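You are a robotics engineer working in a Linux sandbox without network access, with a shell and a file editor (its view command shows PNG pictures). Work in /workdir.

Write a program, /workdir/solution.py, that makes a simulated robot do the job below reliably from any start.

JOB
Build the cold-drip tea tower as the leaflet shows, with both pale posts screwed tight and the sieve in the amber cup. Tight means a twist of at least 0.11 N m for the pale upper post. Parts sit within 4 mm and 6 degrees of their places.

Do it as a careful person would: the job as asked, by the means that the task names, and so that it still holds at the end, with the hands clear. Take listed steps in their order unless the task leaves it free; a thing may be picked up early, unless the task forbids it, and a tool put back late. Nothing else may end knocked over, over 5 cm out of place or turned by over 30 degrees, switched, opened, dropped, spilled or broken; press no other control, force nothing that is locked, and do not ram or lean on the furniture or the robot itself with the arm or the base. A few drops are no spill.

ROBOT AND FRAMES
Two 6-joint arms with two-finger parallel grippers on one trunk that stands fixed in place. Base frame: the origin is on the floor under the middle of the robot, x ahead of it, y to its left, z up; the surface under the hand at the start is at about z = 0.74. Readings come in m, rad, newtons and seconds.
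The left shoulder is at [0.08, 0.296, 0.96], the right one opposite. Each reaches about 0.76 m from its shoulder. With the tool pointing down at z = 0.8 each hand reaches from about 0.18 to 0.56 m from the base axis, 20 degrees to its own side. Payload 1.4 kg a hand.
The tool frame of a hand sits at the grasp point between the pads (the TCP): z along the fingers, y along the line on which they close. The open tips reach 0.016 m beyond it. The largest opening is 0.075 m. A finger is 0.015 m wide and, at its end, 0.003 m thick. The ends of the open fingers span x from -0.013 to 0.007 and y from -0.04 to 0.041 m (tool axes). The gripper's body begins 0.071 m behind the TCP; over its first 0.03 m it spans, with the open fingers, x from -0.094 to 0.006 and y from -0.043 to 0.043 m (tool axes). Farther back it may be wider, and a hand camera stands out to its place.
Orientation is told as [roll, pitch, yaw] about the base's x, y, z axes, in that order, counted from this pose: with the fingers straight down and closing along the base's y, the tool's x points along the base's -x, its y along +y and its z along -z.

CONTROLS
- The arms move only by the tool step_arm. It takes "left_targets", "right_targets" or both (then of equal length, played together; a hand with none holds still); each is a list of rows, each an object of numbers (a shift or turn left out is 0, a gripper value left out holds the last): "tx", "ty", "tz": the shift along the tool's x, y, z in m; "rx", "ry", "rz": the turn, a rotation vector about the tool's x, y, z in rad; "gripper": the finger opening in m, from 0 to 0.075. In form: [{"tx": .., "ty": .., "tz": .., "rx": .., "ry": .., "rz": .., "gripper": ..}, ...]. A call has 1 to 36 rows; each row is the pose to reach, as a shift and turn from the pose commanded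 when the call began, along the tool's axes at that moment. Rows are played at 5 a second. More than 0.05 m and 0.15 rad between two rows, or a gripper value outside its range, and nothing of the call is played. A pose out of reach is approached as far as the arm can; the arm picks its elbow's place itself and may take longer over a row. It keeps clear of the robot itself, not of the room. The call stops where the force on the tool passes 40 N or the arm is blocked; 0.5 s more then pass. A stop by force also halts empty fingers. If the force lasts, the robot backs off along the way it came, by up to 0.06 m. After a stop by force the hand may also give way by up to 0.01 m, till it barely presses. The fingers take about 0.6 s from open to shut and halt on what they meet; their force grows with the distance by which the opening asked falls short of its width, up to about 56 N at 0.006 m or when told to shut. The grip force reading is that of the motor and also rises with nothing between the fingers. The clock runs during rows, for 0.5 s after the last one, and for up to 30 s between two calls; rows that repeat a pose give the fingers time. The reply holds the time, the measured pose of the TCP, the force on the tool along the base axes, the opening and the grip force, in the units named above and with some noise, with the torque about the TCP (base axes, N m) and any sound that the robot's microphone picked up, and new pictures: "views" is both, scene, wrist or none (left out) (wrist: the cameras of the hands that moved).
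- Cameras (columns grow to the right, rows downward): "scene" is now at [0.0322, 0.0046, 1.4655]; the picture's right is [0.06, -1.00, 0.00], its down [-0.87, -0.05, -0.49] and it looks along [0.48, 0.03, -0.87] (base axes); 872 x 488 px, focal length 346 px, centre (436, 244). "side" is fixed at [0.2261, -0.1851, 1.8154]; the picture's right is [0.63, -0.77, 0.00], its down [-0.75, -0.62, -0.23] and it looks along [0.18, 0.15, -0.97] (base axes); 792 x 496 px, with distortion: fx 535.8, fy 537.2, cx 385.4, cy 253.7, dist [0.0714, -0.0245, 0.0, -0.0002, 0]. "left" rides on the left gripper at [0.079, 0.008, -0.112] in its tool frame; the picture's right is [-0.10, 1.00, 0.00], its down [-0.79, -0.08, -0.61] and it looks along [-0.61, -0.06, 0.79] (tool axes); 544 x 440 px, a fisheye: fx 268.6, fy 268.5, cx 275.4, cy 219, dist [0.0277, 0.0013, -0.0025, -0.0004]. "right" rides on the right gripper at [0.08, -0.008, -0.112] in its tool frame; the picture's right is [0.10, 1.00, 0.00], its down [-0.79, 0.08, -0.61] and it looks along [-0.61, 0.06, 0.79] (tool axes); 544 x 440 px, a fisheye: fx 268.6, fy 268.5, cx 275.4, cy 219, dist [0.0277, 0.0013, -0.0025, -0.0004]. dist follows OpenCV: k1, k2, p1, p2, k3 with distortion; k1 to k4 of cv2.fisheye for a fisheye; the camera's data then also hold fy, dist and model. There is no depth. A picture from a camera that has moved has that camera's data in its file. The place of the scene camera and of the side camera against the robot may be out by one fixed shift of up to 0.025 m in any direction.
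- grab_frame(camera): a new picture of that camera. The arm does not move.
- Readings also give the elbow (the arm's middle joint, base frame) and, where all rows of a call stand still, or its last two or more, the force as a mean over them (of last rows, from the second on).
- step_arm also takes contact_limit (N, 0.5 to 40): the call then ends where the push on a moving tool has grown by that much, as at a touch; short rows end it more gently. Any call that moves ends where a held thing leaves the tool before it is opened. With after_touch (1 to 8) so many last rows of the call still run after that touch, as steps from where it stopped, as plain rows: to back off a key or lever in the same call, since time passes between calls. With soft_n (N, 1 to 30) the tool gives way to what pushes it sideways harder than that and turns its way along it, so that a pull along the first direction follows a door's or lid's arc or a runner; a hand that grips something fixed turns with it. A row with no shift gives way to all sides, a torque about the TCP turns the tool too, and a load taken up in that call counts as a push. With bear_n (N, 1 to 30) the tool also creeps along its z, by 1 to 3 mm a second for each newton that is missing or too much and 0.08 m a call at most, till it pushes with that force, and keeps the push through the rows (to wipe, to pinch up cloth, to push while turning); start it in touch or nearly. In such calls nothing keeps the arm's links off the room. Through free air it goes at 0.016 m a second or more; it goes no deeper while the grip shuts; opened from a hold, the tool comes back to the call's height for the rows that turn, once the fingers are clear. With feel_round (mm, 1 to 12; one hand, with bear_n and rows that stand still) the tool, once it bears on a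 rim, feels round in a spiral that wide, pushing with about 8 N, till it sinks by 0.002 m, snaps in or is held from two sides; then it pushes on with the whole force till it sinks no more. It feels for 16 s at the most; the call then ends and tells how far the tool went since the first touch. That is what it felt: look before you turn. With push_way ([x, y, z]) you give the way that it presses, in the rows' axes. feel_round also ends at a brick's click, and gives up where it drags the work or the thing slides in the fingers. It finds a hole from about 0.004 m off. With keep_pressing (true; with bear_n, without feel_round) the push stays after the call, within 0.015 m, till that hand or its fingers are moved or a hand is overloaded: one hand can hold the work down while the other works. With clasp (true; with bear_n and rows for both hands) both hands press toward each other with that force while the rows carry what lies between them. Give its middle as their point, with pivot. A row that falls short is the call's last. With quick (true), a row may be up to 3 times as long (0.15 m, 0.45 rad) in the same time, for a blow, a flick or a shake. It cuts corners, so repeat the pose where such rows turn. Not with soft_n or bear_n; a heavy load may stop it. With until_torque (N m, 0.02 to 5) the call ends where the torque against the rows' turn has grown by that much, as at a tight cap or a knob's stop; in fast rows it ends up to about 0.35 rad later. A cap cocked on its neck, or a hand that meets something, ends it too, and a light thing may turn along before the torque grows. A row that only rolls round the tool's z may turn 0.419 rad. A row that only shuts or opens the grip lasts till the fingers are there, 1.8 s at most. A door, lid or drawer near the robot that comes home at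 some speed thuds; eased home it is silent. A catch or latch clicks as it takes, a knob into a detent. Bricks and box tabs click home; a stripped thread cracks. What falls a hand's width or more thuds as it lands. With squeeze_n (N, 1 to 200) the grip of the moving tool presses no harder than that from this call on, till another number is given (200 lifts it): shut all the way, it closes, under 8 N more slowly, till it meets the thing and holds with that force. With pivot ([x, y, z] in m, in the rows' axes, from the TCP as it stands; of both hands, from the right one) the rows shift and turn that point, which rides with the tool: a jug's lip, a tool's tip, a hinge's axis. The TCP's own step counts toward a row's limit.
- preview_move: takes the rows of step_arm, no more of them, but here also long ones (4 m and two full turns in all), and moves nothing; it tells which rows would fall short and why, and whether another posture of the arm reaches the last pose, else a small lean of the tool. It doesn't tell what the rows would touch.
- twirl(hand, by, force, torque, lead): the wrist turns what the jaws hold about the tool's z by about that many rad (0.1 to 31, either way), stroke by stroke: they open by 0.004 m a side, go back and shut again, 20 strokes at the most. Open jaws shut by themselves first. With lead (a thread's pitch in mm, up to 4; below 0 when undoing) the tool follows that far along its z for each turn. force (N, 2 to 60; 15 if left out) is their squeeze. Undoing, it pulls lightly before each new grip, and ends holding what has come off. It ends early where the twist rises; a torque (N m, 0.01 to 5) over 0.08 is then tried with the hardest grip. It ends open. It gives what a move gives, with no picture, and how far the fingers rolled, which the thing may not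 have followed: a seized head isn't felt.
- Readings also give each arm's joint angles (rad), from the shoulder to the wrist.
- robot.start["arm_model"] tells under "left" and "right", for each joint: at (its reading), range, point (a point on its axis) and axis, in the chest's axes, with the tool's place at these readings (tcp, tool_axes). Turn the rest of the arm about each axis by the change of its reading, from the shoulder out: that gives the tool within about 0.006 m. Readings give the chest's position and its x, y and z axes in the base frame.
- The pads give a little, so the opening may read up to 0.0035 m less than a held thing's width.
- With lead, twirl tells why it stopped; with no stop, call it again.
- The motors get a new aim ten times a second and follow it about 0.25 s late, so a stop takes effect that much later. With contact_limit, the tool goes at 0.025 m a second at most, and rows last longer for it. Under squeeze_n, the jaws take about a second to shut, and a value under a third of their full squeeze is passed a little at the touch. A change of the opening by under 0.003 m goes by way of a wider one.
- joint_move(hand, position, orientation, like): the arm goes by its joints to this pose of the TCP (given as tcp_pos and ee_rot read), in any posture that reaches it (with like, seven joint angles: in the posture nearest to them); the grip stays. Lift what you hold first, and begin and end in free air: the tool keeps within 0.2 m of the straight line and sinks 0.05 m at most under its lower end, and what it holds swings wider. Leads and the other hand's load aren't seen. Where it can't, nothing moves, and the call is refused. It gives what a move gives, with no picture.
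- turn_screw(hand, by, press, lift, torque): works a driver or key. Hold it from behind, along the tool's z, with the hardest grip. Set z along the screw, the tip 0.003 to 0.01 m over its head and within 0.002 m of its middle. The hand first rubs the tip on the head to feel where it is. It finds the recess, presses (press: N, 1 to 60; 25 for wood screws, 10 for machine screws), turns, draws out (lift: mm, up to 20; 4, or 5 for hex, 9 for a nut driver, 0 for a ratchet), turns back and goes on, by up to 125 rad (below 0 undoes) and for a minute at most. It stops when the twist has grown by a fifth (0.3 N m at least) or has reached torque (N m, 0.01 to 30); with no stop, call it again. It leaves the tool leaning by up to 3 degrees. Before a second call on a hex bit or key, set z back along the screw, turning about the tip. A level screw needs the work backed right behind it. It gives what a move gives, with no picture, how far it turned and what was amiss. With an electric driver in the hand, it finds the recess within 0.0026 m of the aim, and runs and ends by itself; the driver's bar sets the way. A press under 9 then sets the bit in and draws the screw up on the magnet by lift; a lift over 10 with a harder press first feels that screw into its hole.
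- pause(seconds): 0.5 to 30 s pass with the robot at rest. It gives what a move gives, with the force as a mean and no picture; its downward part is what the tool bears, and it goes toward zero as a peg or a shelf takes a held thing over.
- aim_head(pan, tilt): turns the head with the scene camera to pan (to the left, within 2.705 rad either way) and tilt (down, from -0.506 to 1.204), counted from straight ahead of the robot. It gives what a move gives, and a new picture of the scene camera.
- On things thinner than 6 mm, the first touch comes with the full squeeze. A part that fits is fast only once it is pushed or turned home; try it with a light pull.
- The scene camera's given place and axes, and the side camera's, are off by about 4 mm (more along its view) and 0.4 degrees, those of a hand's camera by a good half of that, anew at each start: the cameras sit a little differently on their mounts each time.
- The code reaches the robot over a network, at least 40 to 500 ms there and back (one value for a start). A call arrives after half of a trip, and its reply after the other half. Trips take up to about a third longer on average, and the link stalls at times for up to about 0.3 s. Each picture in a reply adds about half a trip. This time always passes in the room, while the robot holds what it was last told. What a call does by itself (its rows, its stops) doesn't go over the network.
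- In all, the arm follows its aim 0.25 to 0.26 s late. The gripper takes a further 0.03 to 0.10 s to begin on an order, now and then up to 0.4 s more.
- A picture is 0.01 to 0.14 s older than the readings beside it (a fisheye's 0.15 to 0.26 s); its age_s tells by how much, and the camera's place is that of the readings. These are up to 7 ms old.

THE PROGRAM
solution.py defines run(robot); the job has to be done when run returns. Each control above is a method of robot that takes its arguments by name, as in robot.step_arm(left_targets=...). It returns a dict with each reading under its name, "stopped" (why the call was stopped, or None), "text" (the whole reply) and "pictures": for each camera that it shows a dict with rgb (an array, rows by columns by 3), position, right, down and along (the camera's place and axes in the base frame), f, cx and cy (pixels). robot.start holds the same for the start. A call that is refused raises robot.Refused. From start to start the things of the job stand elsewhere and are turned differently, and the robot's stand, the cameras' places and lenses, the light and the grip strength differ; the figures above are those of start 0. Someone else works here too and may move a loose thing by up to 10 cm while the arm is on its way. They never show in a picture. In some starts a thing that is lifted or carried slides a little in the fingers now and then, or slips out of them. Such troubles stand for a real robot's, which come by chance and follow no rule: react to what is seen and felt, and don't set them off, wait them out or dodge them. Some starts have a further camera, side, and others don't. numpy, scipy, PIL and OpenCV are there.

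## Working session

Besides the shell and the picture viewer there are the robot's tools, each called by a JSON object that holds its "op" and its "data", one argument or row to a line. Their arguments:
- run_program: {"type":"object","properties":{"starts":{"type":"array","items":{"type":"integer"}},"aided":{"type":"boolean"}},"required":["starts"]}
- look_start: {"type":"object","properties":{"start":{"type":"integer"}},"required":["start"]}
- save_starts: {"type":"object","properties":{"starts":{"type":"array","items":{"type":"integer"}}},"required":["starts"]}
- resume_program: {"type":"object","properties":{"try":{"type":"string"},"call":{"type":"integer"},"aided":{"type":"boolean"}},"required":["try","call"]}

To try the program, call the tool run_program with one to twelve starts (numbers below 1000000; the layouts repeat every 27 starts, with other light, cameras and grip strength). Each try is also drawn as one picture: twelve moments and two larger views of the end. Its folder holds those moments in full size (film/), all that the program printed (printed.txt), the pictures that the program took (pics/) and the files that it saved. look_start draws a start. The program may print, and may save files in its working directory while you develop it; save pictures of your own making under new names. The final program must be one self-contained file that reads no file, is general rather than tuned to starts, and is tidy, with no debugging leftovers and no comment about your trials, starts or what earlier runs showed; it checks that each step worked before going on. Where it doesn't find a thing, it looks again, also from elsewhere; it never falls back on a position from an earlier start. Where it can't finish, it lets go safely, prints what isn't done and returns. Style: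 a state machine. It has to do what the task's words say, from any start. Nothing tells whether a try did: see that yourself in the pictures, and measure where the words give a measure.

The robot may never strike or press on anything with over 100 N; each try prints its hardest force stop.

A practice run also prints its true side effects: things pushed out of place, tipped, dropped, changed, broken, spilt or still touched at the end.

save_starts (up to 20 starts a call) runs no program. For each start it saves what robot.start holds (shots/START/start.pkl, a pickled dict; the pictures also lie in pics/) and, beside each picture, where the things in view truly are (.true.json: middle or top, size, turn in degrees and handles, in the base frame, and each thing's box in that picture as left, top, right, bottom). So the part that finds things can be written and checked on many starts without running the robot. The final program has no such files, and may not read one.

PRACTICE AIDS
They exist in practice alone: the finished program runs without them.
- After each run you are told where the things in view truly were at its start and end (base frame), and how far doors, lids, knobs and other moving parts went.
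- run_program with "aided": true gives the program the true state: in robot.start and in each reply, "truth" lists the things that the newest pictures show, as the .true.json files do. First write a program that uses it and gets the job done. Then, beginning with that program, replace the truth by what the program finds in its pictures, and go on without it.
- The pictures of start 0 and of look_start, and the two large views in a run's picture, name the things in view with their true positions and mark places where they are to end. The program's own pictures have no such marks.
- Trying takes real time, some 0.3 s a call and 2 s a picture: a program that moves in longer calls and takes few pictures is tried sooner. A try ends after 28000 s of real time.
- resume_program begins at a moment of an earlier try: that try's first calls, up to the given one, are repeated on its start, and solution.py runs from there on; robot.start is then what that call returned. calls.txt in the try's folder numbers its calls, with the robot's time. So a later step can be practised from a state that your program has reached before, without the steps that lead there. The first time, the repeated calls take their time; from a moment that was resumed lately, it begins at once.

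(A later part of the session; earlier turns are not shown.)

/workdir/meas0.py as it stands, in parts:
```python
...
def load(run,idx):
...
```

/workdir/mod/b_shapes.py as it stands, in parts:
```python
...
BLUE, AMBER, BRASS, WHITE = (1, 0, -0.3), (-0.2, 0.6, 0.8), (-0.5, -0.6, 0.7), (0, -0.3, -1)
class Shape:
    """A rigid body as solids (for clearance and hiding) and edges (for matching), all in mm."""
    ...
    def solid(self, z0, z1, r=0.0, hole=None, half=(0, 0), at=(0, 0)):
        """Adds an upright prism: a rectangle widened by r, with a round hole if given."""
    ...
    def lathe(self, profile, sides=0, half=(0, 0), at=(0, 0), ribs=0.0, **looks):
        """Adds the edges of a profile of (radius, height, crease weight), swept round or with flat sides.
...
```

```bash
cd /workdir; cat mod/e_plan.py mod/f_motion.py mod/dims.py; cat dims.json; cat dev.py devrun.py exp1.py fake.py
```

```text
from d_vision import *

# ---------------------------------------------------------------- keeping clear of things

FAR = 0.04


class Space:
    """What one arm, with its opening and its load, has to keep clear of."""

    def __init__(self, scene, hand, gap, load=None, ignore=(), extra=()):
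        """The load is (shape, pose in the tool); extra lists further obstacles as (shape, pose)."""
        self.hand, self.gap, self.wall = hand, gap, scene.wall
        self.solids = [(t.shape, t.world()) for t in scene.placed() if t not in ignore and t is not hand.held]
        self.solids += [(PLATE, np.eye(4)), *extra]
        other = scene.other(hand)
        self.others = other.balls(other.true_q(), other.gap)
        self.load = load or (hand.held and (hand.held.shape, hand.held.local()))

    def spheres(self, q):
        centres, radii = self.hand.balls(q, self.gap)
        if self.load:
            shape, T = self.load
            carried = apply(links(self.hand.side, q)[-1] @ T, shape.spheres[:, :3])
            centres, radii = np.concatenate([centres, carried], -2), np.r_[radii, shape.spheres[:, 3]]
        return centres, radii

    def gaps(self, centres, radii):
        """The distance of each sphere from the nearest obstacle, up to FAR."""
        points, radii = centres.reshape(-1, 3), np.broadcast_to(radii, centres.shape[:-1]).ravel()
        least = np.minimum(np.minimum(points[:, 2] - TABLE, self.wall - points[:, 1]) - radii, FAR)
        reach = radii + FAR
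        for shape, T in self.solids:
            local = (points - T[:3, 3]) @ T[:3, :3]
            outside = np.maximum(shape.low - local, local - shape.high)
            near = np.flatnonzero(np.maximum(np.maximum(outside[:, 0], outside[:, 1]), outside[:, 2]) < reach)
            if len(near):
                least[near] = np.minimum(least[near], shape.distance(local[near]) - radii[near])
        others, sizes = self.others
        inside = (points > (others - sizes[:, None]).min(0) - 0.1) & (points < (others + sizes[:, None]).max(0) + 0.1)
        for near in np.array_split(np.flatnonzero(inside.all(1)), len(points) // 20000 + 1):
            apart = (cdist(points[near], others) - sizes).min(1) - radii[near]
            least[near] = np.minimum(least[near], apart - 0.008)
        return least.reshape(centres.shape[:-1])

    def clearance(self, q):
        return self.gaps(*self.spheres(q)).min(-1)

    def route(self, goal, margin=0.018):
        """Joint positions from where the arm is to the goal, with clear straight legs between; or None."""
        start = self.hand.true_q()
        share = RANDOM.choice([0, 0, 1, 1, 0.25, 0.5, 0.75], (500, 1))
        vias = start + share * (goal - start)
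        detour = RANDOM.normal([0, -0.25, 0.1, 0, 0, 0], [0.3, 0.35, 0.35, 0.15, 0.2, 0.4], (500, 6))
        detour[:, 3] -= detour[:, 1] + detour[:, 2]
        vias = np.clip(vias + detour * RANDOM.uniform(0.1, 1.6, (500, 1)), JOINT_LOW + 0.06, JOINT_HIGH - 0.06)
        vias = vias[joint_room(vias) > 0.05]
        nodes = np.vstack([start, goal, vias[self.clearance(vias) > margin + 0.004][:160]])
        ends = self.gaps(*self.spheres(nodes[:2]))
        where = np.c_[links(self.hand.side, nodes)[-1][:, :3, 3], 0.12 * nodes]
        cost = cdist(where, where) + 0.05
        checked = set()
        for _ in range(400):
            previous = dijkstra(cost, indices=1, return_predecessors=True)[1]
            if previous[0] < 0:
                break
            path = [0]
            while path[-1] != 1:
                path.append(previous[path[-1]])
            for leg in zip(path, path[1:]):
                if leg not in checked and not self.leg_clear(nodes[list(leg)], nodes[:2], ends, margin):
                    cost[leg] = cost[leg[::-1]] = np.inf
                    break
                checked.add(leg)
            else:
                return nodes[path]
        return self.route(goal, margin / 2) if margin > 0.006 else None

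    def leg_clear(self, leg, tips, ends, margin):
        """Whether a leg keeps the margin; near the route's tips it need only be as clear as they are."""
        q = np.linspace(*leg, int(abs(leg[1] - leg[0]) @ [0.7, 0.7, 0.5, 0.25, 0.2, 0.12] / 0.02) + 3)
        eased = ends[:, None] - 1.5 * MM + 0.08 * norm(q - tips[:, None])[..., None]
        return (self.gaps(*self.spheres(q)) > np.minimum(eased.min(0), margin)).all()

    def rate(self, poses):
        """Rates sequences of tool poses (k, n, 4, 4): 0 is roomy, less is cramped, minus infinity impossible."""
        q = joints(self.hand.side, poses)
        room = np.minimum(joint_room(q), joint_room(self.hand.reading(q))).min(1)
        rating = np.full(len(poses), -np.inf)
        able = np.flatnonzero(room > 0.01)
        if len(able):
            centres, radii = self.hand.balls(q[able], self.gap)
            gaps = self.gaps(centres, radii).min(1)
            finger = np.arange(len(radii)) >= len(radii) - 2 * len(FINGER.spheres)
            cramp = np.exp(-gaps / np.where(finger, 3 * MM, 8 * MM))
            cost = np.exp(-room[able] / 0.12) + 0.08 * cramp[:, finger].sum(1) + 2 * cramp[:, ~finger].max(1)
            rating[able] = np.where((gaps > np.where(finger, 1 * MM, 4 * MM)).all(1), -cost, -np.inf)
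        return rating


BACK_OFF = 0.06


def access(scene, hand, part, T, grasps, gap, rise):
    """Rates grasps (tool poses in a part's frame) for taking the part at pose T or leaving it there."""
    tools = T @ grasps
    coming = tools[:, None] @ shift(z=np.linspace(-BACK_OFF, 0, 5))
    rating = Space(scene, hand, gap, ignore=[part], extra=[(part.shape, T)]).rate(coming)
    able = np.isfinite(rating)
    rising = shift(z=np.array([0.5, 1]) * rise) @ tools[able, None]
    rating[able] += 0.5 * Space(scene, hand, gap - 0.01, ignore=[part]).rate(rising)
    return rating


def viewpoints(scene, hand, points, merit, distance=(0.13, 0.24), extra=(), count=4000):
    """Joint angles from which a hand's camera sees the points well, best first.

    merit rates the directions from the points to the camera; extra lists spheres to keep clear of.
    """
    target, mount = points.mean(0), hand.camera.local()
    toward = target - shoulder(hand.side)
    tools = tool_pose(np.zeros(3), np.arctan2(toward[1], toward[0]) + RANDOM.uniform(-1.4, 1.4, count),
                      RANDOM.uniform(-0.3, 1.7, count), RANDOM.uniform(-1.9, 1.9, count))
    rays = unit(np.c_[RANDOM.uniform(-0.5, 0.5, count), RANDOM.uniform(-0.55, -0.1, count), np.ones(count)])
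    cameras, far = tools @ mount, RANDOM.uniform(*distance, count)
    ways = -(cameras[:, :3, :3] @ rays[..., None])[..., 0]
    tools[:, :3, 3] = target + far[:, None] * ways - cameras[:, :3, 3]
    q = joints(hand.side, tools)
    value = merit(ways) - 2 * far - 0.05 * norm(q - hand.q)
    order = np.flatnonzero(joint_room(q) > 0.1)
    order = order[np.argsort(-value[order])][:500]
    space = Space(scene, hand, hand.gap)
    space.others = [np.concatenate(part) for part in zip(space.others, *extra)]
    order = order[space.clearance(q[order]) > 0.02][:40]
    screens, balls = scene.covers(hands=[scene.other(hand)])
    for k in order:
        camera = tools[k] @ mount
        own = [(FINGER, tools[k] @ inv(hand.world()) @ T, 3 * MM) for T in hand.finger_poses()]
        spheres = [np.concatenate(part) for part in zip(balls, hand.balls(q[k]))]
        sight = unit(apply(inv(camera), points))
        seen = (sight[:, 2] > 0.6) & (abs(sight[:, 1]) < 0.68) & ~hidden(points, camera[:3, 3], screens + own, spheres)
        value[k] += 3 * seen.mean()
    return q[order[np.argsort(-value[order])]]
from e_plan import *

# ---------------------------------------------------------------- moving and looking

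OPEN = 0.075
ROW_KEYS = ("tx", "ty", "tz", "rx", "ry", "rz")


class Trouble(Exception):
    """A step did not go as it should."""


class Arms:
    """Moves the hands to true poses in the room and takes pictures."""

    def __init__(self, robot, scene):
        self.robot, self.scene, self.reply = robot, scene, robot.start

    def call(self, control, **arguments):
        try:
            self.reply = getattr(self.robot, control)(**arguments)
        except self.robot.Refused as refusal:
            raise Trouble(f"a move was refused ({refusal})") from None
        for hand in self.scene.hands.values():
            hand.note(self.reply)
        return self.reply

    def play(self, hand, aims, gap=None, **options):
        """Plays poses (as they are to read) as rows; gives why that stopped early, or None."""
        for first in range(0, len(aims), 36):
            part = np.array(aims[first:first + 36])
            rows = [dict(zip(ROW_KEYS, map(float, row))) for row in between(hand.aim, part)]
            rows = rows if gap is None else [dict(row, gripper=float(gap)) for row in rows]
            reply = self.call("step_arm", **{hand.side + "_targets": rows}, **options)
            stopped = reply["stopped"] or next((key for key in reply if "out of reach" in key), None)
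            hand.aim = hand.read if stopped else part[-1]
            if stopped:
                return stopped
        return None

    def aim_for(self, hand, T):
        q = joints(hand.side, T)
        if np.isnan(q).any():
            raise Trouble("a pose is out of reach")
        return links(hand.side, hand.reading(q))[-1]

    def line(self, hand, T, step=0.012, gap=None, **options):
        """Goes straight to a true pose; gives why that stopped early, or None."""
        way = between(hand.aim, self.aim_for(hand, T))
        n = int(max(norm(way[:3]) / step, norm(way[3:]) / 0.1)) + 1
        return self.play(hand, hand.aim @ twist(np.arange(1, n + 1)[:, None] / n * way), gap, **options)

    def settle(self, hand, within=0.5 * MM, tries=4):
        """Adds to the command until the readings have come to the aim."""
        for _ in range(tries):
            miss = between(hand.read, hand.aim)
            if norm(miss[:3]) + 0.05 * norm(miss[3:]) < within:
                break
            aim, hand.aim = hand.aim, hand.read
            self.play(hand, [aim])

    def travel(self, hand, q, gap=None):
        """Goes to true joint angles by a route that is clear of everything."""
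        route = Space(self.scene, hand, max(gap or 0, hand.gap)).route(q)
        if route is None:
            raise Trouble("no clear way")
        route = hand.reading(route)
        route[0] = np.where(np.isnan(joints(hand.side, hand.aim)), route[0], joints(hand.side, hand.aim))
        aims = []
        for a, b in zip(route, route[1:]):
            poses = links(hand.side, np.linspace(a, b, 20))[-1]
            strides = between(poses[:-1], poses[1:])
            n = int(19 * max(norm(strides[:, :3]).max() / 0.04, norm(strides[:, 3:]).max() / 0.135)) + 1
            shares = np.r_[0.4 / n, (np.arange(1, n) + 0.0) / n, 1 - 0.4 / n, 1]
            aims += list(links(hand.side, a + shares[:, None] * (b - a))[-1])
        stopped = self.play(hand, aims, gap)
        if stopped:
            raise Trouble(f"a move was cut short ({stopped})")

    def grip(self, hand, gap, squeeze=None):
        return self.play(hand, [hand.aim], gap, **({"squeeze_n": squeeze} if squeeze else {}))

    def views(self, cameras):
        """New pictures from these cameras, with the arms at rest."""
        self.call("pause", seconds=0.5)
        for hand in self.scene.hands.values():
            hand.drift()
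        return [View(self.robot.grab_frame(camera=c.name)["pictures"][c.name], c) for c in cameras]
# parametric shapes for measuring (development only)
from b_shapes import *
import json, os
D = dict(
 plinth=dict(tx=85.5,ty=53,tz=24.5,bx=87.5,by=54.5,bz=5,ro=32.4,ri=29.3,rz=30,rz2=29,sx=62,sh=8),
 beaker=dict(r=27,ri=24.5,h=58,b0=45,b1=51,r0=27),
 cup=dict(r=26.5,ri=24,h=60,b0=47,b1=53,zs=22,rn=20,zc=4,rc=16.5),
 flask=dict(r=28.5,ri=26,h=73,b0=60,b1=66,zs=26,rn=20,zb=12,zc=15,rc=17,rt=4),
 lid=dict(rp=25,zp=6,r=29,zd=11,zc=14,rk=9.2,h=28,rp0=24.5,rk0=9.2),
 sieve=dict(r=23,zd=3,rs=3,zk=36,rk=7,h=50),
 dark=dict(t=7,zt=16,r=10.5,zb=99,rs=4,h=121,zs=119,rs1=2.5),
 pale=dict(rf=10.5,zf=14,r=10.5,zb=80,rp=3,h=94,zp=92,rp1=1.8),
 yoke=dict(ro=29.5,ri=21.5,h=12,sx=62,rb=13.5,rh=5,w=10.5,hb=12,hb0=0),
 board=dict(hx=135,hy=100,hz=9.5,w=4,fz=8),
 rack=dict(x=-65,y=65,hx=50,hy=16,h=27,sh=7.5,dx=30),
 stand=dict(x=90,y=50,ro=22,ri=8,h=20),
 leaflet=dict(hx=210,y0=-94,y1=0,z0=2,h=265),
)
if os.path.exists('/workdir/dims.json'):
    for k,v in json.load(open('/workdir/dims.json')).items(): D[k].update(v)
def plinth(tx,ty,tz,bx,by,bz,ro,ri,rz,rz2,sx,sh):
    s=Shape(DARK,spacing=3).solid(0,tz,half=(tx,ty)).solid(0,bz,half=(bx,by)).solid(tz,rz,ro,hole=ri)
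    s.lathe([(0,bz+.1),(0,tz,.3),(-9,tz)],4,(tx,ty))
    s.lathe([(-9,0),(0,0,0),(0,2)],4,(bx,by))
    s.lathe([(ro,rz-2),(ro,rz,0),(ri,rz)],tone=BRASS)
    s.lathe([(ro-1,tz),(ro,tz,0),(ro,tz+2)],tone=BRASS)
    s.lathe([(ro,rz2),(ri,rz2,0),(ri,tz)],tone=BRASS)
    for x in (-sx,sx): s.lathe([(sh+2,tz),(sh,tz,.5),(sh,9)],4,at=(x,0),tone=HOLLOW)
    return s
def beaker(r,ri,h,b0,b1,r0):
    return Shape(opaque=False).solid(0,h,r,hole=ri).solid(0,3,r).lathe([(0,0),(r0,0,.3),(r,b0,.8),(r,b1,.8),(r,h,.3),(ri,h,.3),(ri,3)])
def cup(r,ri,h,b0,b1,zs,rn,zc,rc):
    return Shape(AMBER,False).solid(zs,h,r,hole=ri).solid(0,zs+2,rn).lathe([(0,0),(rc,0,0),(rn,zc,0),(rn,zs,0),(r,zs,.3),(r,b0,.6),(r,b1,.6),(r,h,.4),(ri,h,.4),(ri,zs)])
def flask(r,ri,h,b0,b1,zs,rn,zb,zc,rc,rt):
    s=Shape(BLUE,False).solid(zs,h,r,hole=ri).solid(zb,zs+2,rn).solid(0,zb,rt).lathe([(0,zb),(rc,zb,0),(rn,zc,0),(rn,zs,0),(r,zs,.3),(r,b0,.6),(r,b1,.6),(r,h,.4),(ri,h,.4),(ri,zs)])
    return s
def lid(rp,zp,r,zd,zc,rk,h,rp0,rk0):
    return Shape().solid(0,zp,rp).solid(zp,zd,r).solid(zd,h,rk).lathe([(0,0),(rp0,0,0),(rp,zp,0),(r,zp,.5),(r,zd,.6),(rk0,zc,.6),(rk,h,.6),(0,h)])
def sieve(r,zd,rs,zk,rk,h):
    s=Shape().solid(0,zd,r).solid(zd,zk,rs).solid(zk,h,rk)
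    return s.lathe([(0,0),(r,0,.5),(r,zd,.6),(rs,zd,0),(rs,zk)]).lathe([(rs,zk),(rk,zk,0),(rk,h,0),(0,h)],tone=DARK)
def dark(t,zt,r,zb,rs,h,zs,rs1):
    s=Shape(DARK).solid(0,zt,half=(t,t)).solid(zt,zb,r).solid(zb,h,rs)
    s.lathe([(0,0),(t,0,.2),(t,zt)],4,ribs=.2).lathe([(t,zt),(r,zt,.2),(r,zb,.3),(0,zb)],8,ribs=.2)
    return s.lathe([(r,zb),(rs,zb,.6),(rs,zs,0),(rs1,h,0),(0,h)],tone=NEUTRAL)
def pale(rf,zf,r,zb,rp,h,zp,rp1):
    s=Shape().solid(0,zb,r).solid(zb,h,rp)
    s.lathe([(0,0),(rf,0,.5),(rf,zf,.8),(rf,zf+1)],tone=BRASS).lathe([(r,zf),(r,zb,.4),(0,zb)],8,ribs=.3)
    return s.lathe([(r,zb),(rp,zb,.6),(rp,zp,0),(rp1,h,0),(0,h)],tone=BRASS)
def yoke(ro,ri,h,sx,rb,rh,w,hb,hb0):
    s=Shape(DARK).solid(0,h,ro,hole=ri)
    def off_bar(p): return (abs(p[:,1])>w+.5)|(abs(p[:,0])>sx)
    s.lathe([(ri,0),(ro,0,.3),(ro,h,.3),(ri,h)],keep=off_bar).lathe([(ro,h),(ri,h,.3),(ri,0,.3),(ro,0)])
    for k in (-1,1):
        s.solid(0,h,rb,hole=rh,at=(k*sx,0)).solid(0,h,half=(14,w),at=(k*39,0))
        s.lathe([(rh,0),(rb,0,.3),(rb,h,.3),(rh,h)],at=(k*sx,0),keep=off_bar).lathe([(rb,h),(rh,h,.6),(rh,0,.6),(rb,0)],at=(k*sx,0),tone=NEUTRAL)
        for y,(z,up) in itertools.product((-1,1),((hb0,-1),(hb,1))):
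            s.line((k*29,y*w,z),(k*52,y*w,z),((0,y,0),(0,0,up)),crease=.3)
    return s
def board(hx,hy,hz,w,fz):
    return Shape(WHITE,spacing=5).solid(0,hz,half=(hx,hy)).lathe([(-9,0),(0,0,0),(0,hz,0),(-w,hz)],4,(hx,hy))
def rack(x,y,hx,hy,h,sh,dx):
    s=Shape(spacing=3).solid(8,h,half=(hx,hy),at=(x,y)).lathe([(0,8),(0,h,1),(-9,h)],4,(hx,hy),(x,y))
    return s
def stand(x,y,ro,ri,h):
    return Shape().solid(8,h,ro,hole=ri,at=(x,y)).lathe([(ro,8),(ro,h,1),(ri,h,1),(ri,8)],at=(x,y))
def leaflet(hx,y0,y1,z0,h):
    s=Shape(NEUTRAL,spacing=8)
    for k in range(8):
        f=y0+(y1-y0)*k/8; s.solid(h*k/8,h*(k+1)/8,half=(hx,(96-f)/2),at=(0,(96+f)/2))
    s.opaque=False
    n=unit((0,-(h-z0),y1-y0)); P=[(-hx,y0,z0),(hx,y0,z0),(hx,y1,h),(-hx,y1,h)]
    for a,b in zip(P,P[1:]+P[:1]):
        o=unit(np.cross(np.subtract(b,a),n)); s.line(a,b,(n+.02*o,-n+.02*o),tone=WHITE)
    return s
def make(k,**over): return globals()[k](**{**D[k],**over})
{"plinth": {"tx": 85.484, "ty": 52.341, "tz": 25.078, "bx": 86.1, "by": 54.049, "bz": 5.0, "ro": 32.066, "ri": 29.539, "rz": 29.822, "rz2": 29.863, "sx": 61.875, "sh": 7.482}, "beaker": {"r": 27.246, "ri": 25.285, "h": 57.549, "b0": 43.108, "b1": 51.148, "r0": 26.781}, "cup": {"r": 26.702, "ri": 23.896, "h": 59.665, "b0": 49.594, "b1": 55.716, "zs": 21.806, "rn": 20.645, "zc": 5.939, "rc": 16.191}, "flask": {"r": 28.834, "ri": 25.793, "h": 72.405, "b0": 60.407, "b1": 66.553, "zs": 23.79, "rn": 20.826, "zb": 9.109, "zc": 13.42, "rc": 17.054, "rt": 4}, "lid": {"rp": 28.03, "zp": 6.544, "r": 28.915, "zd": 10.673, "zc": 12.664, "rk": 8.76, "h": 27.118, "rp0": 27.346, "rk0": 9.231}, "sieve": {"r": 22.52, "zd": 3.542, "rs": 2.87, "zk": 34.252, "rk": 6.979, "h": 48.682}, "dark": {"t": 7, "zt": 16, "r": 10.518, "zb": 96.081, "rs": 3.675, "h": 118.264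, "zs": 118.55, "rs1": 3.869}, "pale": {"rf": 11.031, "zf": 13.072, "r": 10.562, "zb": 77.077, "rp": 3.832, "h": 92.853, "zp": 90.356, "rp1": 2.19}, "yoke": {"ro": 29.986, "ri": 21.805, "h": 11.143, "sx": 61.89, "rb": 14.434, "rh": 4.775, "w": 11.87, "hb": 10.866, "hb0": 0.122}, "board": {"hx": 134.25, "hy": 99.007, "hz": 10.366, "w": 4, "fz": 8}, "rack": {"x": -64.948, "y": 64.75, "hx": 49.49, "hy": 17.674, "h": 25.954, "sh": 7.5, "dx": 30}, "stand": {"x": 87.464, "y": 47.232, "ro": 22.171, "ri": 8.759, "h": 18.963}, "leaflet": {"hx": 208.492, "y0": -96.252, "y1": 21.7, "z0": 4.573, "h": 276.787}}# development helpers
import sys; sys.path.insert(0,'/workdir/mod')
from d_vision import *
import pickle,time,json
from PIL import Image
np.set_printoptions(precision=2,suppress=True,linewidth=200)
def overlay(view,fits,scale=2,crop=None,size=None,label='',gamma=.75):
    im=cv2.resize((255*(view.rgb/255.)**gamma).astype(np.uint8),None,fx=scale,fy=scale,interpolation=cv2.INTER_CUBIC)
    for f in fits:
        for u,g in zip(f.pixels,f.found):
            if np.all(np.abs(u)<2000): cv2.circle(im,tuple(np.round(((u+.5)*scale-.5)*16).astype(int)),13,(0,255,0) if g>.4 else (255,0,255),-1,cv2.LINE_AA,4)
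    if size is not None and fits:
        c=(fits[0].pixels.min(0)+fits[0].pixels.max(0))/2 if crop is None else np.array(crop)
        im=cv2.getRectSubPix(im,(int(size[0]*scale),int(size[1]*scale)),tuple(map(float,np.round(c*scale)+.5)))
    if view.fisheye is not None: im=np.ascontiguousarray(im[::-1,::-1])
    cv2.putText(im,label,(3,13),0,.45,(255,255,0),1,cv2.LINE_AA)
    return im
def tile(ims,cols,out='/workdir/tmp/m.png'):
    h=max(i.shape[0] for i in ims);w=max(i.shape[1] for i in ims)
    W=np.zeros((h*((len(ims)+cols-1)//cols),w*cols,3),np.uint8)
    for k,i in enumerate(ims): W[(k//cols)*h:(k//cols)*h+i.shape[0],(k%cols)*w:(k%cols)*w+i.shape[1]]=i
    Image.fromarray(W).save(out)
def param_terms(match,fit,make,par,free,reach=2.0):
    """normal equations over (move6, params) for one match"""
    eye=apply(inv(match.start),match.camera[None,:3,3])[0]
    base=make(**par).edges(eye); idx=np.array([np.argmin(np.abs(base[:,:9]-r[:9]).sum(1)) for r in match.rows])
    px,n,J=match.layout(fit.move); off,clear=match.offsets(px,n,reach); T=nudge(match.start,fit.move)
    Jn=(n[...,None]*J).sum(1); cols=[]
    for k in free:
        for e in (1e-4,-1e-4):
            rows=cached(make,par,k,e).edges(eye)
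            if len(rows)==len(base) and np.abs(rows[:,:3]-base[:,:3]).max()<1e-5: break
        cols.append(((((rows[idx,:3]-base[idx,:3])@T[:3,:3].T)*Jn[:,:3]).sum(1)/e) if len(rows)==len(base) else np.zeros(len(idx)))
    Jf=np.column_stack([Jn]+cols); w=match.weight*clear/(1+(off/(reach*.5))**2)**2/.35**2/(1+match.weight.sum()/60)
    return Jf.T@(w[:,None]*Jf),Jf.T@(w*(off+Jn@fit.move))
_c={}
def cached(make,par,k,e):
    key=(make,tuple(par.items()),k,e)
    if key not in _c:
        if len(_c)>300: _c.clear()
        _c[key]=make(**{**par,k:par[k]+e})
    return _c[key]
# development run support (aided start, recording)
from dev import *
from f_motion import *
import dims,glob
KIND={'tower plinth':'plinth','dark lower post':'dark','pale upper post':'pale','wooden yoke':'yoke','glass beaker':'beaker','amber brewing cup':'cup','steel sieve':'sieve','blue water flask':'flask','wooden flask lid':'lid','post board':'board','glassware board':'board','tower leaflet':'leaflet'}
def true_pose(t): return shift(*t['centre'][:2],t['foot_top_z'][0])@turn(2,t['yaw']*DEG)
def layout(k):
    tr={}
    for f in glob.glob(f'/workdir/shots/{k%27}/pics/*.true.json'):
        for t in json.load(open(f))['things']: tr[t['name'],tuple(t['centre'])]=t
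    return list(tr.values())
def aided_scene(start,k,loose=1.0):
    sc=Scene(start); L=layout(k)
    if not any('leaflet' in t['name'] for t in L):
        b=[t for t in L if t['name']=='glassware board'][0]; L.append(dict(name='tower leaflet',centre=[b['centre'][0]+.31,b['centre'][1]+.07,0],foot_top_z=[.74],yaw=-90,tilt=0))
    for t in sorted(L,key=lambda t:list(KIND).index(t['name'])):
        kind=KIND[t['name']]
        b=sc.add(kind,dims.make(kind)).put(true_pose(t),spread(.5,.2,.05,.5) if kind=='plinth' else spread(loose,.3,.1,loose if kind in('dark','pale','yoke','board') else 0))
        if kind=='board':
            c='rack' if 'post' in t['name'] else 'stand'; sc.add(c,dims.make(c)).put(b.world(),spread(0,0,0,0),b)
    return sc
def named(sc,*names): return [t for n in names for t in sc.placed() if t.name==n]
class Rec:
    """robot proxy that records replies and pictures"""
    def __init__(s,robot): s.robot=robot; s.start=robot.start; s.Refused=robot.Refused; s.log=[]; s.shots=[]; s.r=robot.start; s.tag=''
    def __getattr__(s,name):
        def f(**kw):
            r=getattr(s.robot,name)(**kw); lite={k:v for k,v in r.items() if k not in('pictures','truth','text')}
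            if name=='grab_frame': s.shots.append(dict(cam=kw['camera'],tag=s.tag,pic=r['pictures'][kw['camera']],r=s.r,n=len(s.log),truth=r.get('truth')))
            else: s.r=lite
            s.log.append((name,kw,lite)); return r
        return f
    def save(s): pickle.dump(dict(shots=s.shots,log=s.log,start=s.start),open('data.pkl','wb'))
def start_no():
    import os; return int(os.getcwd().split('start')[-1])
from devrun import *
def run(robot):
    rec=Rec(robot)
    try: work(rec)
    finally: rec.save()
def work(rec):
    sc=aided_scene(rec.start,start_no()); arms=Arms(rec,sc)
    for h,hand in sc.hands.items():
        v=View(rec.start['pictures'][h],hand.camera); sc.find_mount(hand,v); sc.observe([v],named(sc,'plinth','board','yoke'))
    for side,names in (('right',['beaker','cup','flask','lid','sieve','stand','plinth']),('left',['dark','pale','yoke','plinth'])):
        hand=sc.hands[side]; o=sc.other(hand)
        arms.travel(o,joints(o.side,tool_pose((.22,.5*SIDE[o.side],.98),.6*SIDE[o.side])))
        for n in names:
            t=min(named(sc,n),key=lambda t:norm(t.world()[:2,3]-shoulder(side)[:2]-[.3,0])); pts=apply(t.world(),t.shape.curves[::12,:3]); used=[]
            for el in (.0,.15,.5,.9):
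                t0=time.time()
                def merit(w): return -3*abs(w[:,2]-el)-sum(np.maximum((w@u)-.6,0) for u in used)
                for q in viewpoints(sc,hand,pts,merit,(.11,.2))[:4]:
                    try: arms.travel(hand,q); break
                    except Trouble as e:
                        print(n,e)
                        if 'cut' in str(e): return
                else: continue
                rec.tag=n; v,=arms.views([hand.camera]); fits=sc.observe([v],named(sc,'plinth','board','yoke'))
                d=hand.camera.world()[:3,3]-pts.mean(0); used.append(unit(d))
            print(n,np.array([u[2] for u in used]),'%.1f'%(time.time()-t0),[round(f.quality,2) for f in fits.values()],flush=True)
# kinematic stand-in for the robot, to catch errors and time the planner offline
from devrun import *
class Fake:
    class Refused(Exception): pass
    def __init__(s,k):
        s.start=pickle.load(open(f'/workdir/shots/{k}/start.pkl','rb')); s.r={a:b for a,b in s.start.items()}; s.T={h:pose(Rotation.from_euler('xyz',s.r[h+'_ee_rot']).as_matrix()@DOWN,s.r[h+'_tcp_pos']) for h in SIDE}; s.rows=0
    def step_arm(s,**kw):
        for h in SIDE:
            prev=np.eye(4)
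            for row in kw.get(h+'_targets',[]):
                D=twist(np.array([row[k] for k in ROW_KEYS])); d=between(prev,D); prev=D; s.rows+=1
                assert norm(d[:3])<.05 and norm(d[3:])<.15,d
                if 'gripper' in row: s.r[h+'_finger_gap']=row['gripper']
            s.T[h]=s.T[h]@prev; s.r[h+'_tcp_pos']=s.T[h][:3,3]; s.r[h+'_ee_rot']=Rotation.from_matrix(s.T[h][:3,:3]@DOWN).as_euler('xyz')
        return dict(s.r)
    def pause(s,**kw): return dict(s.r)
    def grab_frame(s,camera): return dict(pictures={camera:dict(s.start['pictures'][camera],rgb=s.start['pictures'][camera]['rgb']*0+99)})
if __name__=='__main__':
    import importlib,os; m=importlib.import_module(sys.argv[1]); k=int(sys.argv[2]); os.makedirs(f'tmp/f_start{k}',exist_ok=True); os.chdir(f'tmp/f_start{k}')
    f=Fake(k); m.run(f); print('rows',f.rows)
```

```bash
cd /workdir; cat meas.py showp.py crop.py shw.py; ls runs; ls shots/3 shots/3/pics; cat shots/3/pics/*scene.true.json | head -c 5000
```

```text
from devrun import *
cv2.setNumThreads(1)
FIX=dict(plinth=[],beaker=[],cup=[],flask=['rt'],lid=[],sieve=[],dark=['t','zt'],pale=[],yoke=[],board=['w','fz'],rack=['sh','dx'],stand=[],leaflet=[])
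def prepare(run):
    """camera poses by the filter"""
    D=pickle.load(open(f'runs/{run}/data.pkl','rb')); k=int(run.split('start')[1]); sc=aided_scene(D['start'],k,1.5); out=[]
    for h,hand in sc.hands.items():
        v=View(D['start']['pictures'][h],hand.camera); sc.find_mount(hand,v); sc.observe([v],named(sc,'plinth','yoke','dark','pale','sieve'))
    for s in D['shots']:
        for h in sc.hands.values(): h.note(s['r']); h.drift()
        hand=sc.hands[s['cam']]; v=View(s['pic'],hand.camera); sc.observe([v],named(sc,'plinth','yoke','dark','pale','sieve','board'))
        out.append(dict(s,T=hand.camera.world(),cov=sc.covers(),k=k,start=D['start'],run=run))
    return out
def one(s,shapes,reach,free,index):
    sc=Scene(s['start']); cam=Body(sc.belief,'c').put(s['T'],spread(2.5,2.5,.8,.8)); v=s.setdefault('v',None) or View(s['pic'],cam); v.camera=cam
    for h in sc.hands.values(): h.note(s['r'])
    L={(t['name'],tuple(t['centre'])):t for t in s['truth']}
    for t in layout(s['k']):
        if 'board' in t['name'] or 'plinth' in t['name']: L[t['name'],tuple(t['centre'])]=t
    for t in sorted(L.values(),key=lambda t:list(KIND).index(t['name'])):
        kind=KIND[t['name']]; b=sc.add(kind,shapes[kind]).put(true_pose(t),spread(.35,.15,.02,.35 if kind in('plinth','dark','pale','yoke','board','leaflet') else 0))
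        if kind=='board':
            b.loosen(spread(2,0,0,0)); c='rack' if 'post' in t['name'] else 'stand'; sc.add(c,shapes[c]).put(b.world(),spread(0,0,0,0),b)
    # hands as seen from the corrected camera
    hand=sc.hands[s['cam']]; fix=s['T']@inv(hand.camera.world())
    def covers(t):
        scr=[(o.shape,o.world(),.5*MM) for o in sc.things if o is not t and o.shape.opaque]+[c for c in s['cov'][0] if c[0] is FINGER or c[0] is PLATE]
        return scr,s['cov'][1]
    sc.covers=covers
    things=[t for t in sc.things if norm(apply(t.world(),t.shape.middle[None])[0]-s['T'][:3,3])<.42]
    P0=sc.belief.cov.copy(); fits=sc.observe([v],things); n=len(P0); s['T']=cam.world()
    H=np.zeros((n+len(index),)*2); g=np.zeros(n+len(index)); H[:n,:n]=np.linalg.inv(P0+1e-14*np.eye(n)); g[:n]=-H[:n,:n]@sc.belief.mean; shown=[]
    good=sum(f.quality>GOOD_FIT for f in fits.values())
    for (t,_),f in fits.items():
        m=Match(v,t.shape,t.world(),*covers(t))
        if not m.usable: continue
        f=m.refine(np.zeros(6),1e-12*np.eye(6)); shown.append((t.name,f))
        h_,g_=param_terms(m,f._replace(move=np.zeros(6)),getattr(dims,t.name),dims.D[t.name],free[t.name],reach)
        B=np.zeros((len(g_),len(g))); B[:6,:n]=adjoint(np.eye(3),-t.world()[:3,3])@(t.motion()-cam.motion())
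        for j,k in enumerate(free[t.name]): B[6+j,n+index[t.name,k]]=1
        H+=B.T@h_@B; g+=B.T@g_
    K=H[n:,:n]@np.linalg.inv(H[:n,:n]); s['shown']=shown; s['v']=v
    return (H[n:,n:]-K@H[:n,n:])*(good>0),(g[n:]-K@g[:n])*(good>0)
if __name__=='__main__':
    import os
    if not os.path.exists('tmp/prep.pkl'):
        S=sum((prepare(r) for r in ('010_start3','010_start9','010_start17')),[])
    else: S=pickle.load(open('tmp/prep.pkl','rb'))
    for s in S: s['cov']=([(FINGER if isinstance(c[0],Finger) else PLATE if c[0].radius>.5 else None,*c[1:]) for c in s['cov'][0] if c[0] is not None],s['cov'][1])
    free={k:[p for p in dims.D[k] if p not in FIX[k]] for k in dims.D}; index={kp:i for i,kp in enumerate((k,p) for k in free for p in free[k])}
    for reach in eval(sys.argv[1]):
        shapes={k:dims.make(k) for k in dims.D}; H=np.eye(len(index))/1.5**2; g=np.zeros(len(index)); t0=time.time()
        for s in S: a,b=one(s,shapes,reach,free,index); H+=a; g+=b
        d=np.linalg.solve(H,g)*1.3; sd=np.sqrt(np.diag(np.linalg.inv(H)))
        for (k,p),i in index.items(): dims.D[k][p]=round(dims.D[k][p]+float(d[i]),3)
        json.dump(dims.D,open('dims.json','w')); print('t',round(time.time()-t0),'max step',abs(d).max(),flush=True)
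    for k in free: print(k,'q=%.2f'%np.median([f.quality for s in S for n,f in s['shown'] if n==k] or [0]),' '.join(f"{p}={dims.D[k][p]:.2f}"+(f"({sd[index[k,p]]:.1f})" if sd[index[k,p]]>.15 else '') for p in free[k]))
    pickle.dump([{k:v for k,v in s.items() if k!='v'} for s in S],open('tmp/prep.pkl','wb'))
from devrun import *
S=pickle.load(open('tmp/prep.pkl','rb')); ims=[]
for tag in sys.argv[1].split(','):
    for s in [s for s in S if s['tag']==tag and s['k'] in eval(sys.argv[2])]:
        F=[f for n,f in s['shown'] if n==tag or (tag=='dark' and n=='rack')]; F.sort(key=lambda f:-np.ptp(f.pixels,axis=0).sum())
        if F: ims.append(overlay(View(s['pic'],None),F,float(sys.argv[3]),None,(int(sys.argv[4]),)*2))
tile(ims,4)
import sys;sys.path.insert(0,'src')
from vis0 import *
import pickle
# usage: crop.py cols scale run:idx:l,t,w,h[:r] ...  (coords in the 180-rotated picture)
cols=int(sys.argv[1]); sc=float(sys.argv[2]); ims=[]; cache={}
for a in sys.argv[3:]:
    run,i,b,*r=a.split(':'); D=cache.setdefault(run,None) or pickle.load(open('runs/'+run+'/data.pkl','rb'))['shots']; cache[run]=D
    l,t,w,h=map(int,b.split(',')); s=D[int(i)]; im=s['pic']['rgb']
    if s['cam']!='scene': im=im[::-1,::-1]
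    im=im[t:t+h,l:l+w]
    if r: im=np.rot90(im,int(r[0]))
    ims.append(cv2.resize((255*(im/255.)**.7).astype(np.uint8),None,fx=sc,fy=sc,interpolation=cv2.INTER_CUBIC))
tile(ims,cols,'tmp/m.png')
import sys;sys.path.insert(0,'src')
from vis0 import *
import pickle
D=pickle.load(open(sys.argv[1]+'/data.pkl','rb'))['shots']
ims=[]
for i,s in enumerate(D):
    if sys.argv[2] in s['tag']+' '+s['cam']:
        im=s['pic']['rgb']
        if len(sys.argv)>5: a=list(map(int,sys.argv[5].split(','))); im=im[a[1]:a[3],a[0]:a[2]]
        if s['cam']!='scene': im=im[::-1,::-1]
        sc=float(sys.argv[4]); im=cv2.resize((255*(im/255.)**.8).astype(np.uint8),None,fx=sc,fy=sc,interpolation=cv2.INTER_CUBIC); cv2.putText(im,f"{i} {s['tag']}",(4,14),0,.5,(255,255,0),1); ims.append(im)
tile(ims,int(sys.argv[3]),'tmp/m.png')
003_start2
004_start2
005_start2
005_start29
006_start12
006_start17
006_start3
006_start5
007_start3
008_start3
008_start8
009_start3
009_start8
010_start17
010_start3
010_start9
shots/3:
pics
start.pkl

shots/3/pics:
000_left.json
000_left.png
000_left.true.json
000_right.json
000_right.png
000_right.true.json
000_scene.json
000_scene.png
000_scene.true.json
000_side.json
000_side.png
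000_side.true.json
{"time_s": 0.0, "things": [{"name": "tower plinth", "centre": [0.315, 0.029, 0.755], "size": [0.176, 0.11, 0.03], "yaw": 3.0, "tilt": 0, "foot_top_z": [0.74, 0.77], "box": [387, 244, 449, 337]}, {"name": "dark lower post", "centre": [0.479, 0.369, 0.811], "size": [0.021, 0.021, 0.121], "yaw": -95.0, "tilt": 0, "foot_top_z": [0.75, 0.871], "box": [229, 175, 259, 211]}, {"name": "dark lower post", "centre": [0.474, 0.31, 0.811], "size": [0.021, 0.021, 0.121], "yaw": -95.0, "tilt": 0, "foot_top_z": [0.75, 0.871], "box": [261, 178, 288, 214]}, {"name": "wooden yoke", "centre": [0.379, 0.28, 0.754], "size": [0.151, 0.059, 0.012], "yaw": 67.0, "tilt": 0, "foot_top_z": [0.748, 0.76], "box": [255, 235, 326, 275]}, {"name": "wooden yoke", "centre": [0.513, 0.049, 0.746], "size": [0.151, 0.059, 0.012], "yaw": -21.0, "tilt": 0, "foot_top_z": [0.74, 0.752], "box": [393, 172, 430, 233]}, {"name": "glass beaker", "centre": [0.277, -0.353, 0.769], "size": [0.054, 0.054, 0.058], "yaw": -7.0, "tilt": 0, "foot_top_z": [0.74, 0.798], "box": [609, 289, 654, 328]}, {"name": "amber brewing cup", "centre": [0.518, -0.415, 0.77], "size": [0.053, 0.053, 0.06], "yaw": -105.0, "tilt": 0, "foot_top_z": [0.74, 0.8], "box": [631, 177, 658, 211]}, {"name": "steel sieve", "centre": [0.558, -0.134, 0.765], "size": [0.046, 0.046, 0.05], "yaw": -15.0, "tilt": 0, "foot_top_z": [0.74, 0.79], "box": [487, 170, 508, 195]}, {"name": "blue water flask", "centre": [0.537, -0.329, 0.776], "size": [0.057, 0.057, 0.073], "yaw": -80.0, "tilt": 0, "foot_top_z": [0.74, 0.813]}, {"name": "wooden flask lid", "centre": [0.268, -0.238, 0.754], "size": [0.058, 0.058, 0.028], "yaw": -1.0, "tilt": 0, "foot_top_z": [0.74, 0.768], "box": [547, 301, 580, 332]}, {"name": "pale upper post", "centre": [0.467, 0.24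, 0.795], "size": [0.021, 0.021, 0.094], "yaw": 85.0, "tilt": 0, "foot_top_z": [0.748, 0.842], "box": [302, 191, 324, 223]}, {"name": "pale upper post", "centre": [0.461, 0.18, 0.795], "size": [0.021, 0.021, 0.094], "yaw": 85.0, "tilt": 0, "foot_top_z": [0.748, 0.842], "box": [333, 194, 352, 226]}, {"name": "post board", "centre": [0.406, 0.281, 0.753], "size": [0.27, 0.2, 0.027], "yaw": -95.0, "tilt": 0, "foot_top_z": [0.74, 0.767], "box": [209, 196, 370, 300]}, {"name": "glassware board", "centre": [0.416, -0.258, 0.75], "size": [0.27, 0.2, 0.02], "yaw": -90.0, "tilt": 0, "foot_top_z": [0.74, 0.76], "box": [493, 200, 643, 294]}]}
```

View /workdir/start0/pics/000_scene.png

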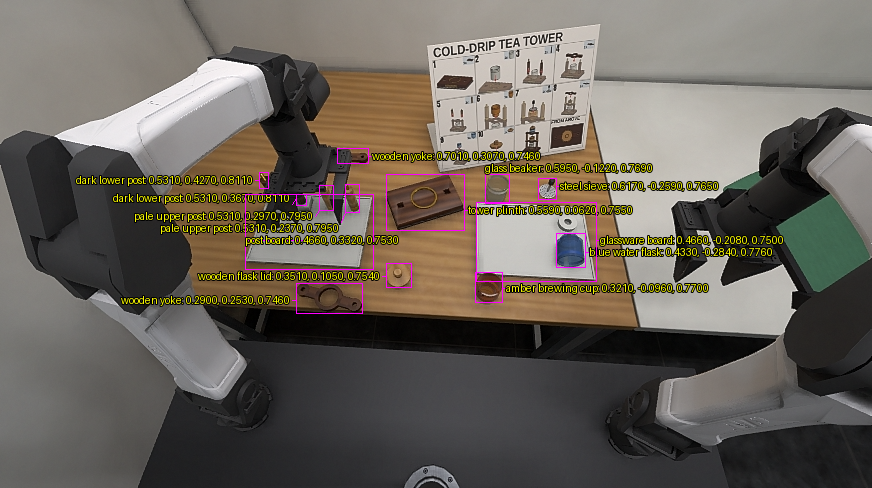

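```bash
cd /workdir; export OMP_NUM_THREADS=1; python3 showp.py lid,sieve "[3]" 2.6 150; cp tmp/m.png tmp/m1.png; python3 showp.py dark,pale "[3]" 1.5 270; cp tmp/m.png tmp/m2.png
```

```text
(no output)
```

View /workdir/tmp/m1.png

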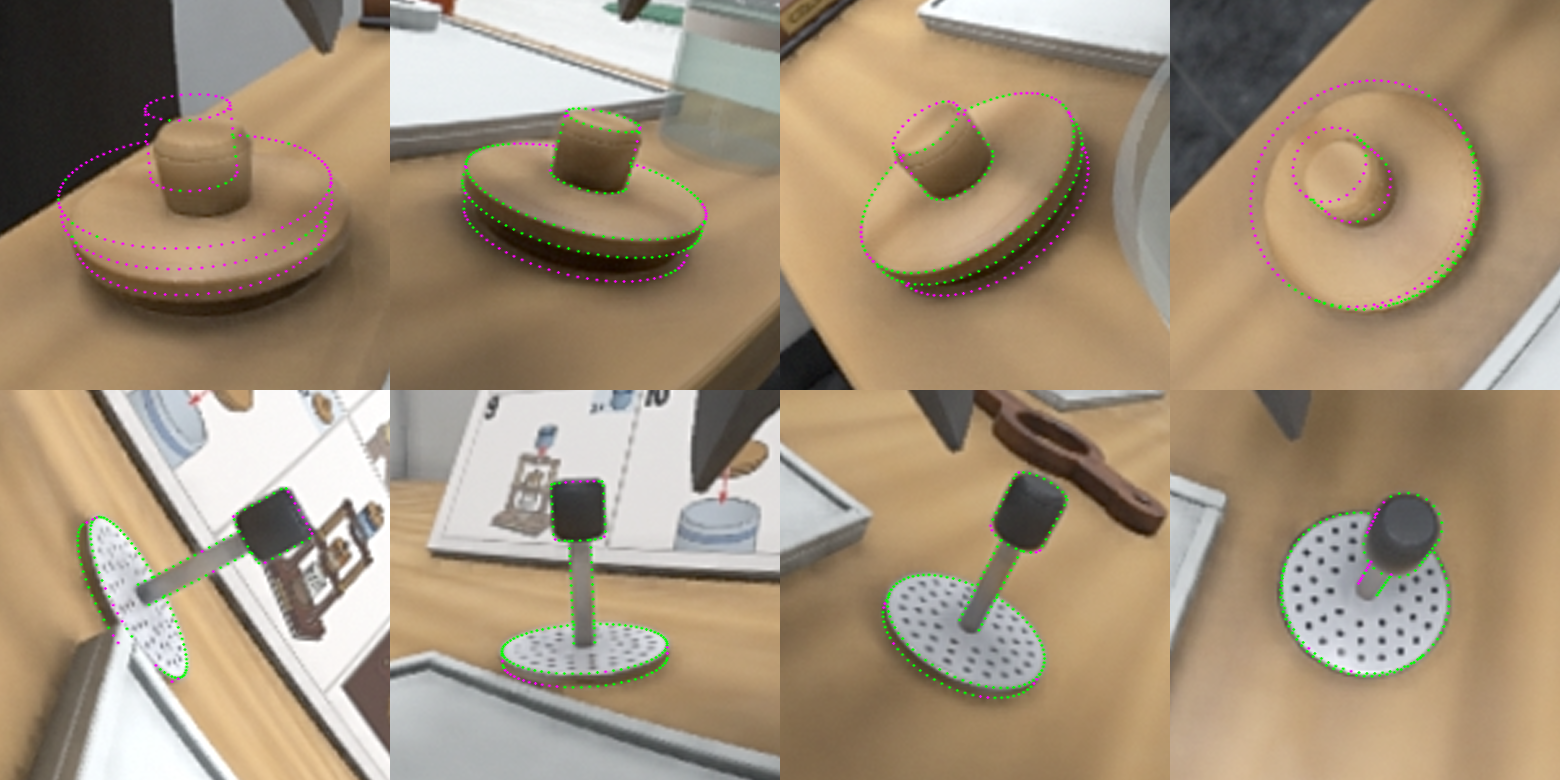

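View /workdir/tmp/m2.png

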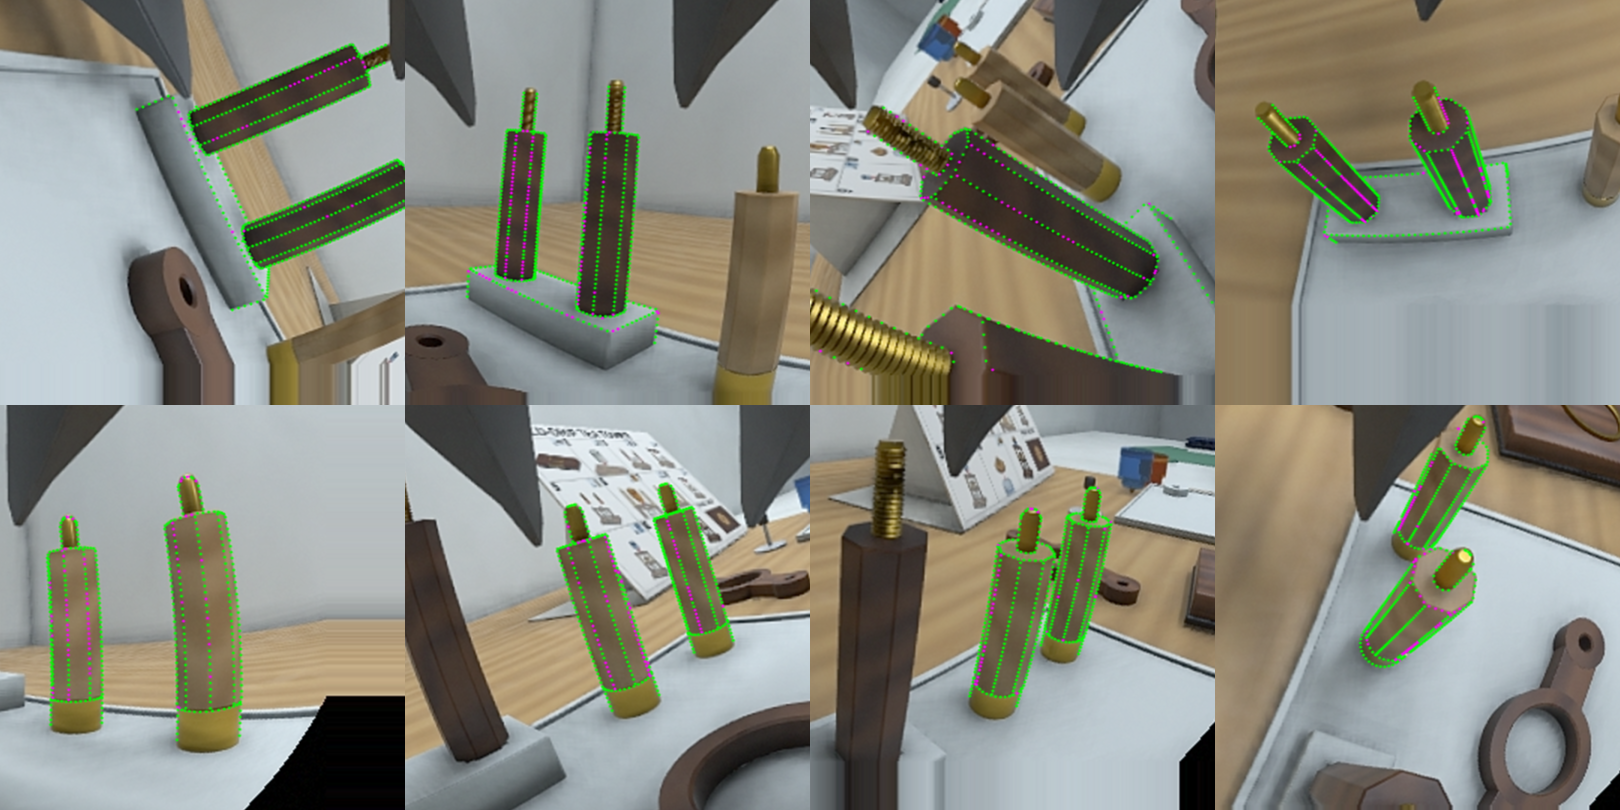

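```bash
cd /workdir; export OMP_NUM_THREADS=1; python3 - <<'E'
import json,re
D=json.load(open('dims.json'))
D['lid'].update(rp=25.3,rp0=24.6,zp=7,zd=11,zc=13.5,rk=9.2,rk0=9.2,h=26.8)
D['leaflet'].update(h=265,y1=20,z0=2,hx=210,y0=-96)
D['dark'].update(h=121,zs=120,rs1=3.2)
json.dump(D,open('dims.json','w'))
s=open('mod/dims.py').read()
s=s.replace("return Shape(WHITE,spacing=5).solid(0,hz,half=(hx,hy)).lathe(","s=Shape(WHITE,spacing=5).solid(0,fz-.5,half=(hx,hy))\n    for k in (-1,1): s.solid(0,hz,half=(w/2,hy),at=(k*(hx-w/2),0)).solid(0,hz,half=(hx,w/2),at=(0,k*(hy-w/2)))\n    return s.lathe(")
s=s.replace("(rk0,zc,.6),(rk,h,.6),(0,h)])","(rk0,zc,.6),(rk,h,.3),(rk-1.5,h+1.2,0),(0,h+1.2)])")
s=s.replace("(r,zs,.3),(r,b0,.6),(r,b1,.6),(r,h,.4)","(r,zs,0),(r,b0,.6),(r,b1,.6),(r,h,.4)")
open('mod/dims.py','w').write(s)
s=open('meas.py').read()
s=s.replace("leaflet=[])","leaflet=['h'])").replace("dark=['t','zt']","dark=['t','zt','h']")
open('meas.py','w').write(s)
E
rm tmp/prep.pkl; nohup python3 meas.py "[4,3,3,2,2]" > tmp/meas.log 2>&1 &
python3 crop.py 5 3 009_start3:12:150,0,200,260 009_start3:13:150,0,200,260 2>&1 | tail -1; python3 shw.py runs/009_start3 "" 6 .5; python3 - <<'E'
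import pickle
D=pickle.load(open('/workdir/runs/009_start3/data.pkl','rb'))['shots']
print([(i,s['tag'],s['cam']) for i,s in enumerate(D)])
E
```

```text
[(0, 'flask pre', 'right'), (1, 'flask at', 'right'), (2, 'flask held', 'right'), (3, 'flask shown', 'left'), (4, 'pale pre', 'left'), (5, 'pale at', 'left'), (6, 'pale held', 'left'), (7, 'pale shown', 'right'), (8, 'pale shown', 'right'), (9, 'pale shown', 'right'), (10, 'dark pre', 'left'), (11, 'dark at', 'left'), (12, 'dark held', 'left'), (13, 'dark shown', 'right'), (14, 'dark shown', 'right'), (15, 'dark shown', 'right'), (16, 'dark shown', 'right')]
```

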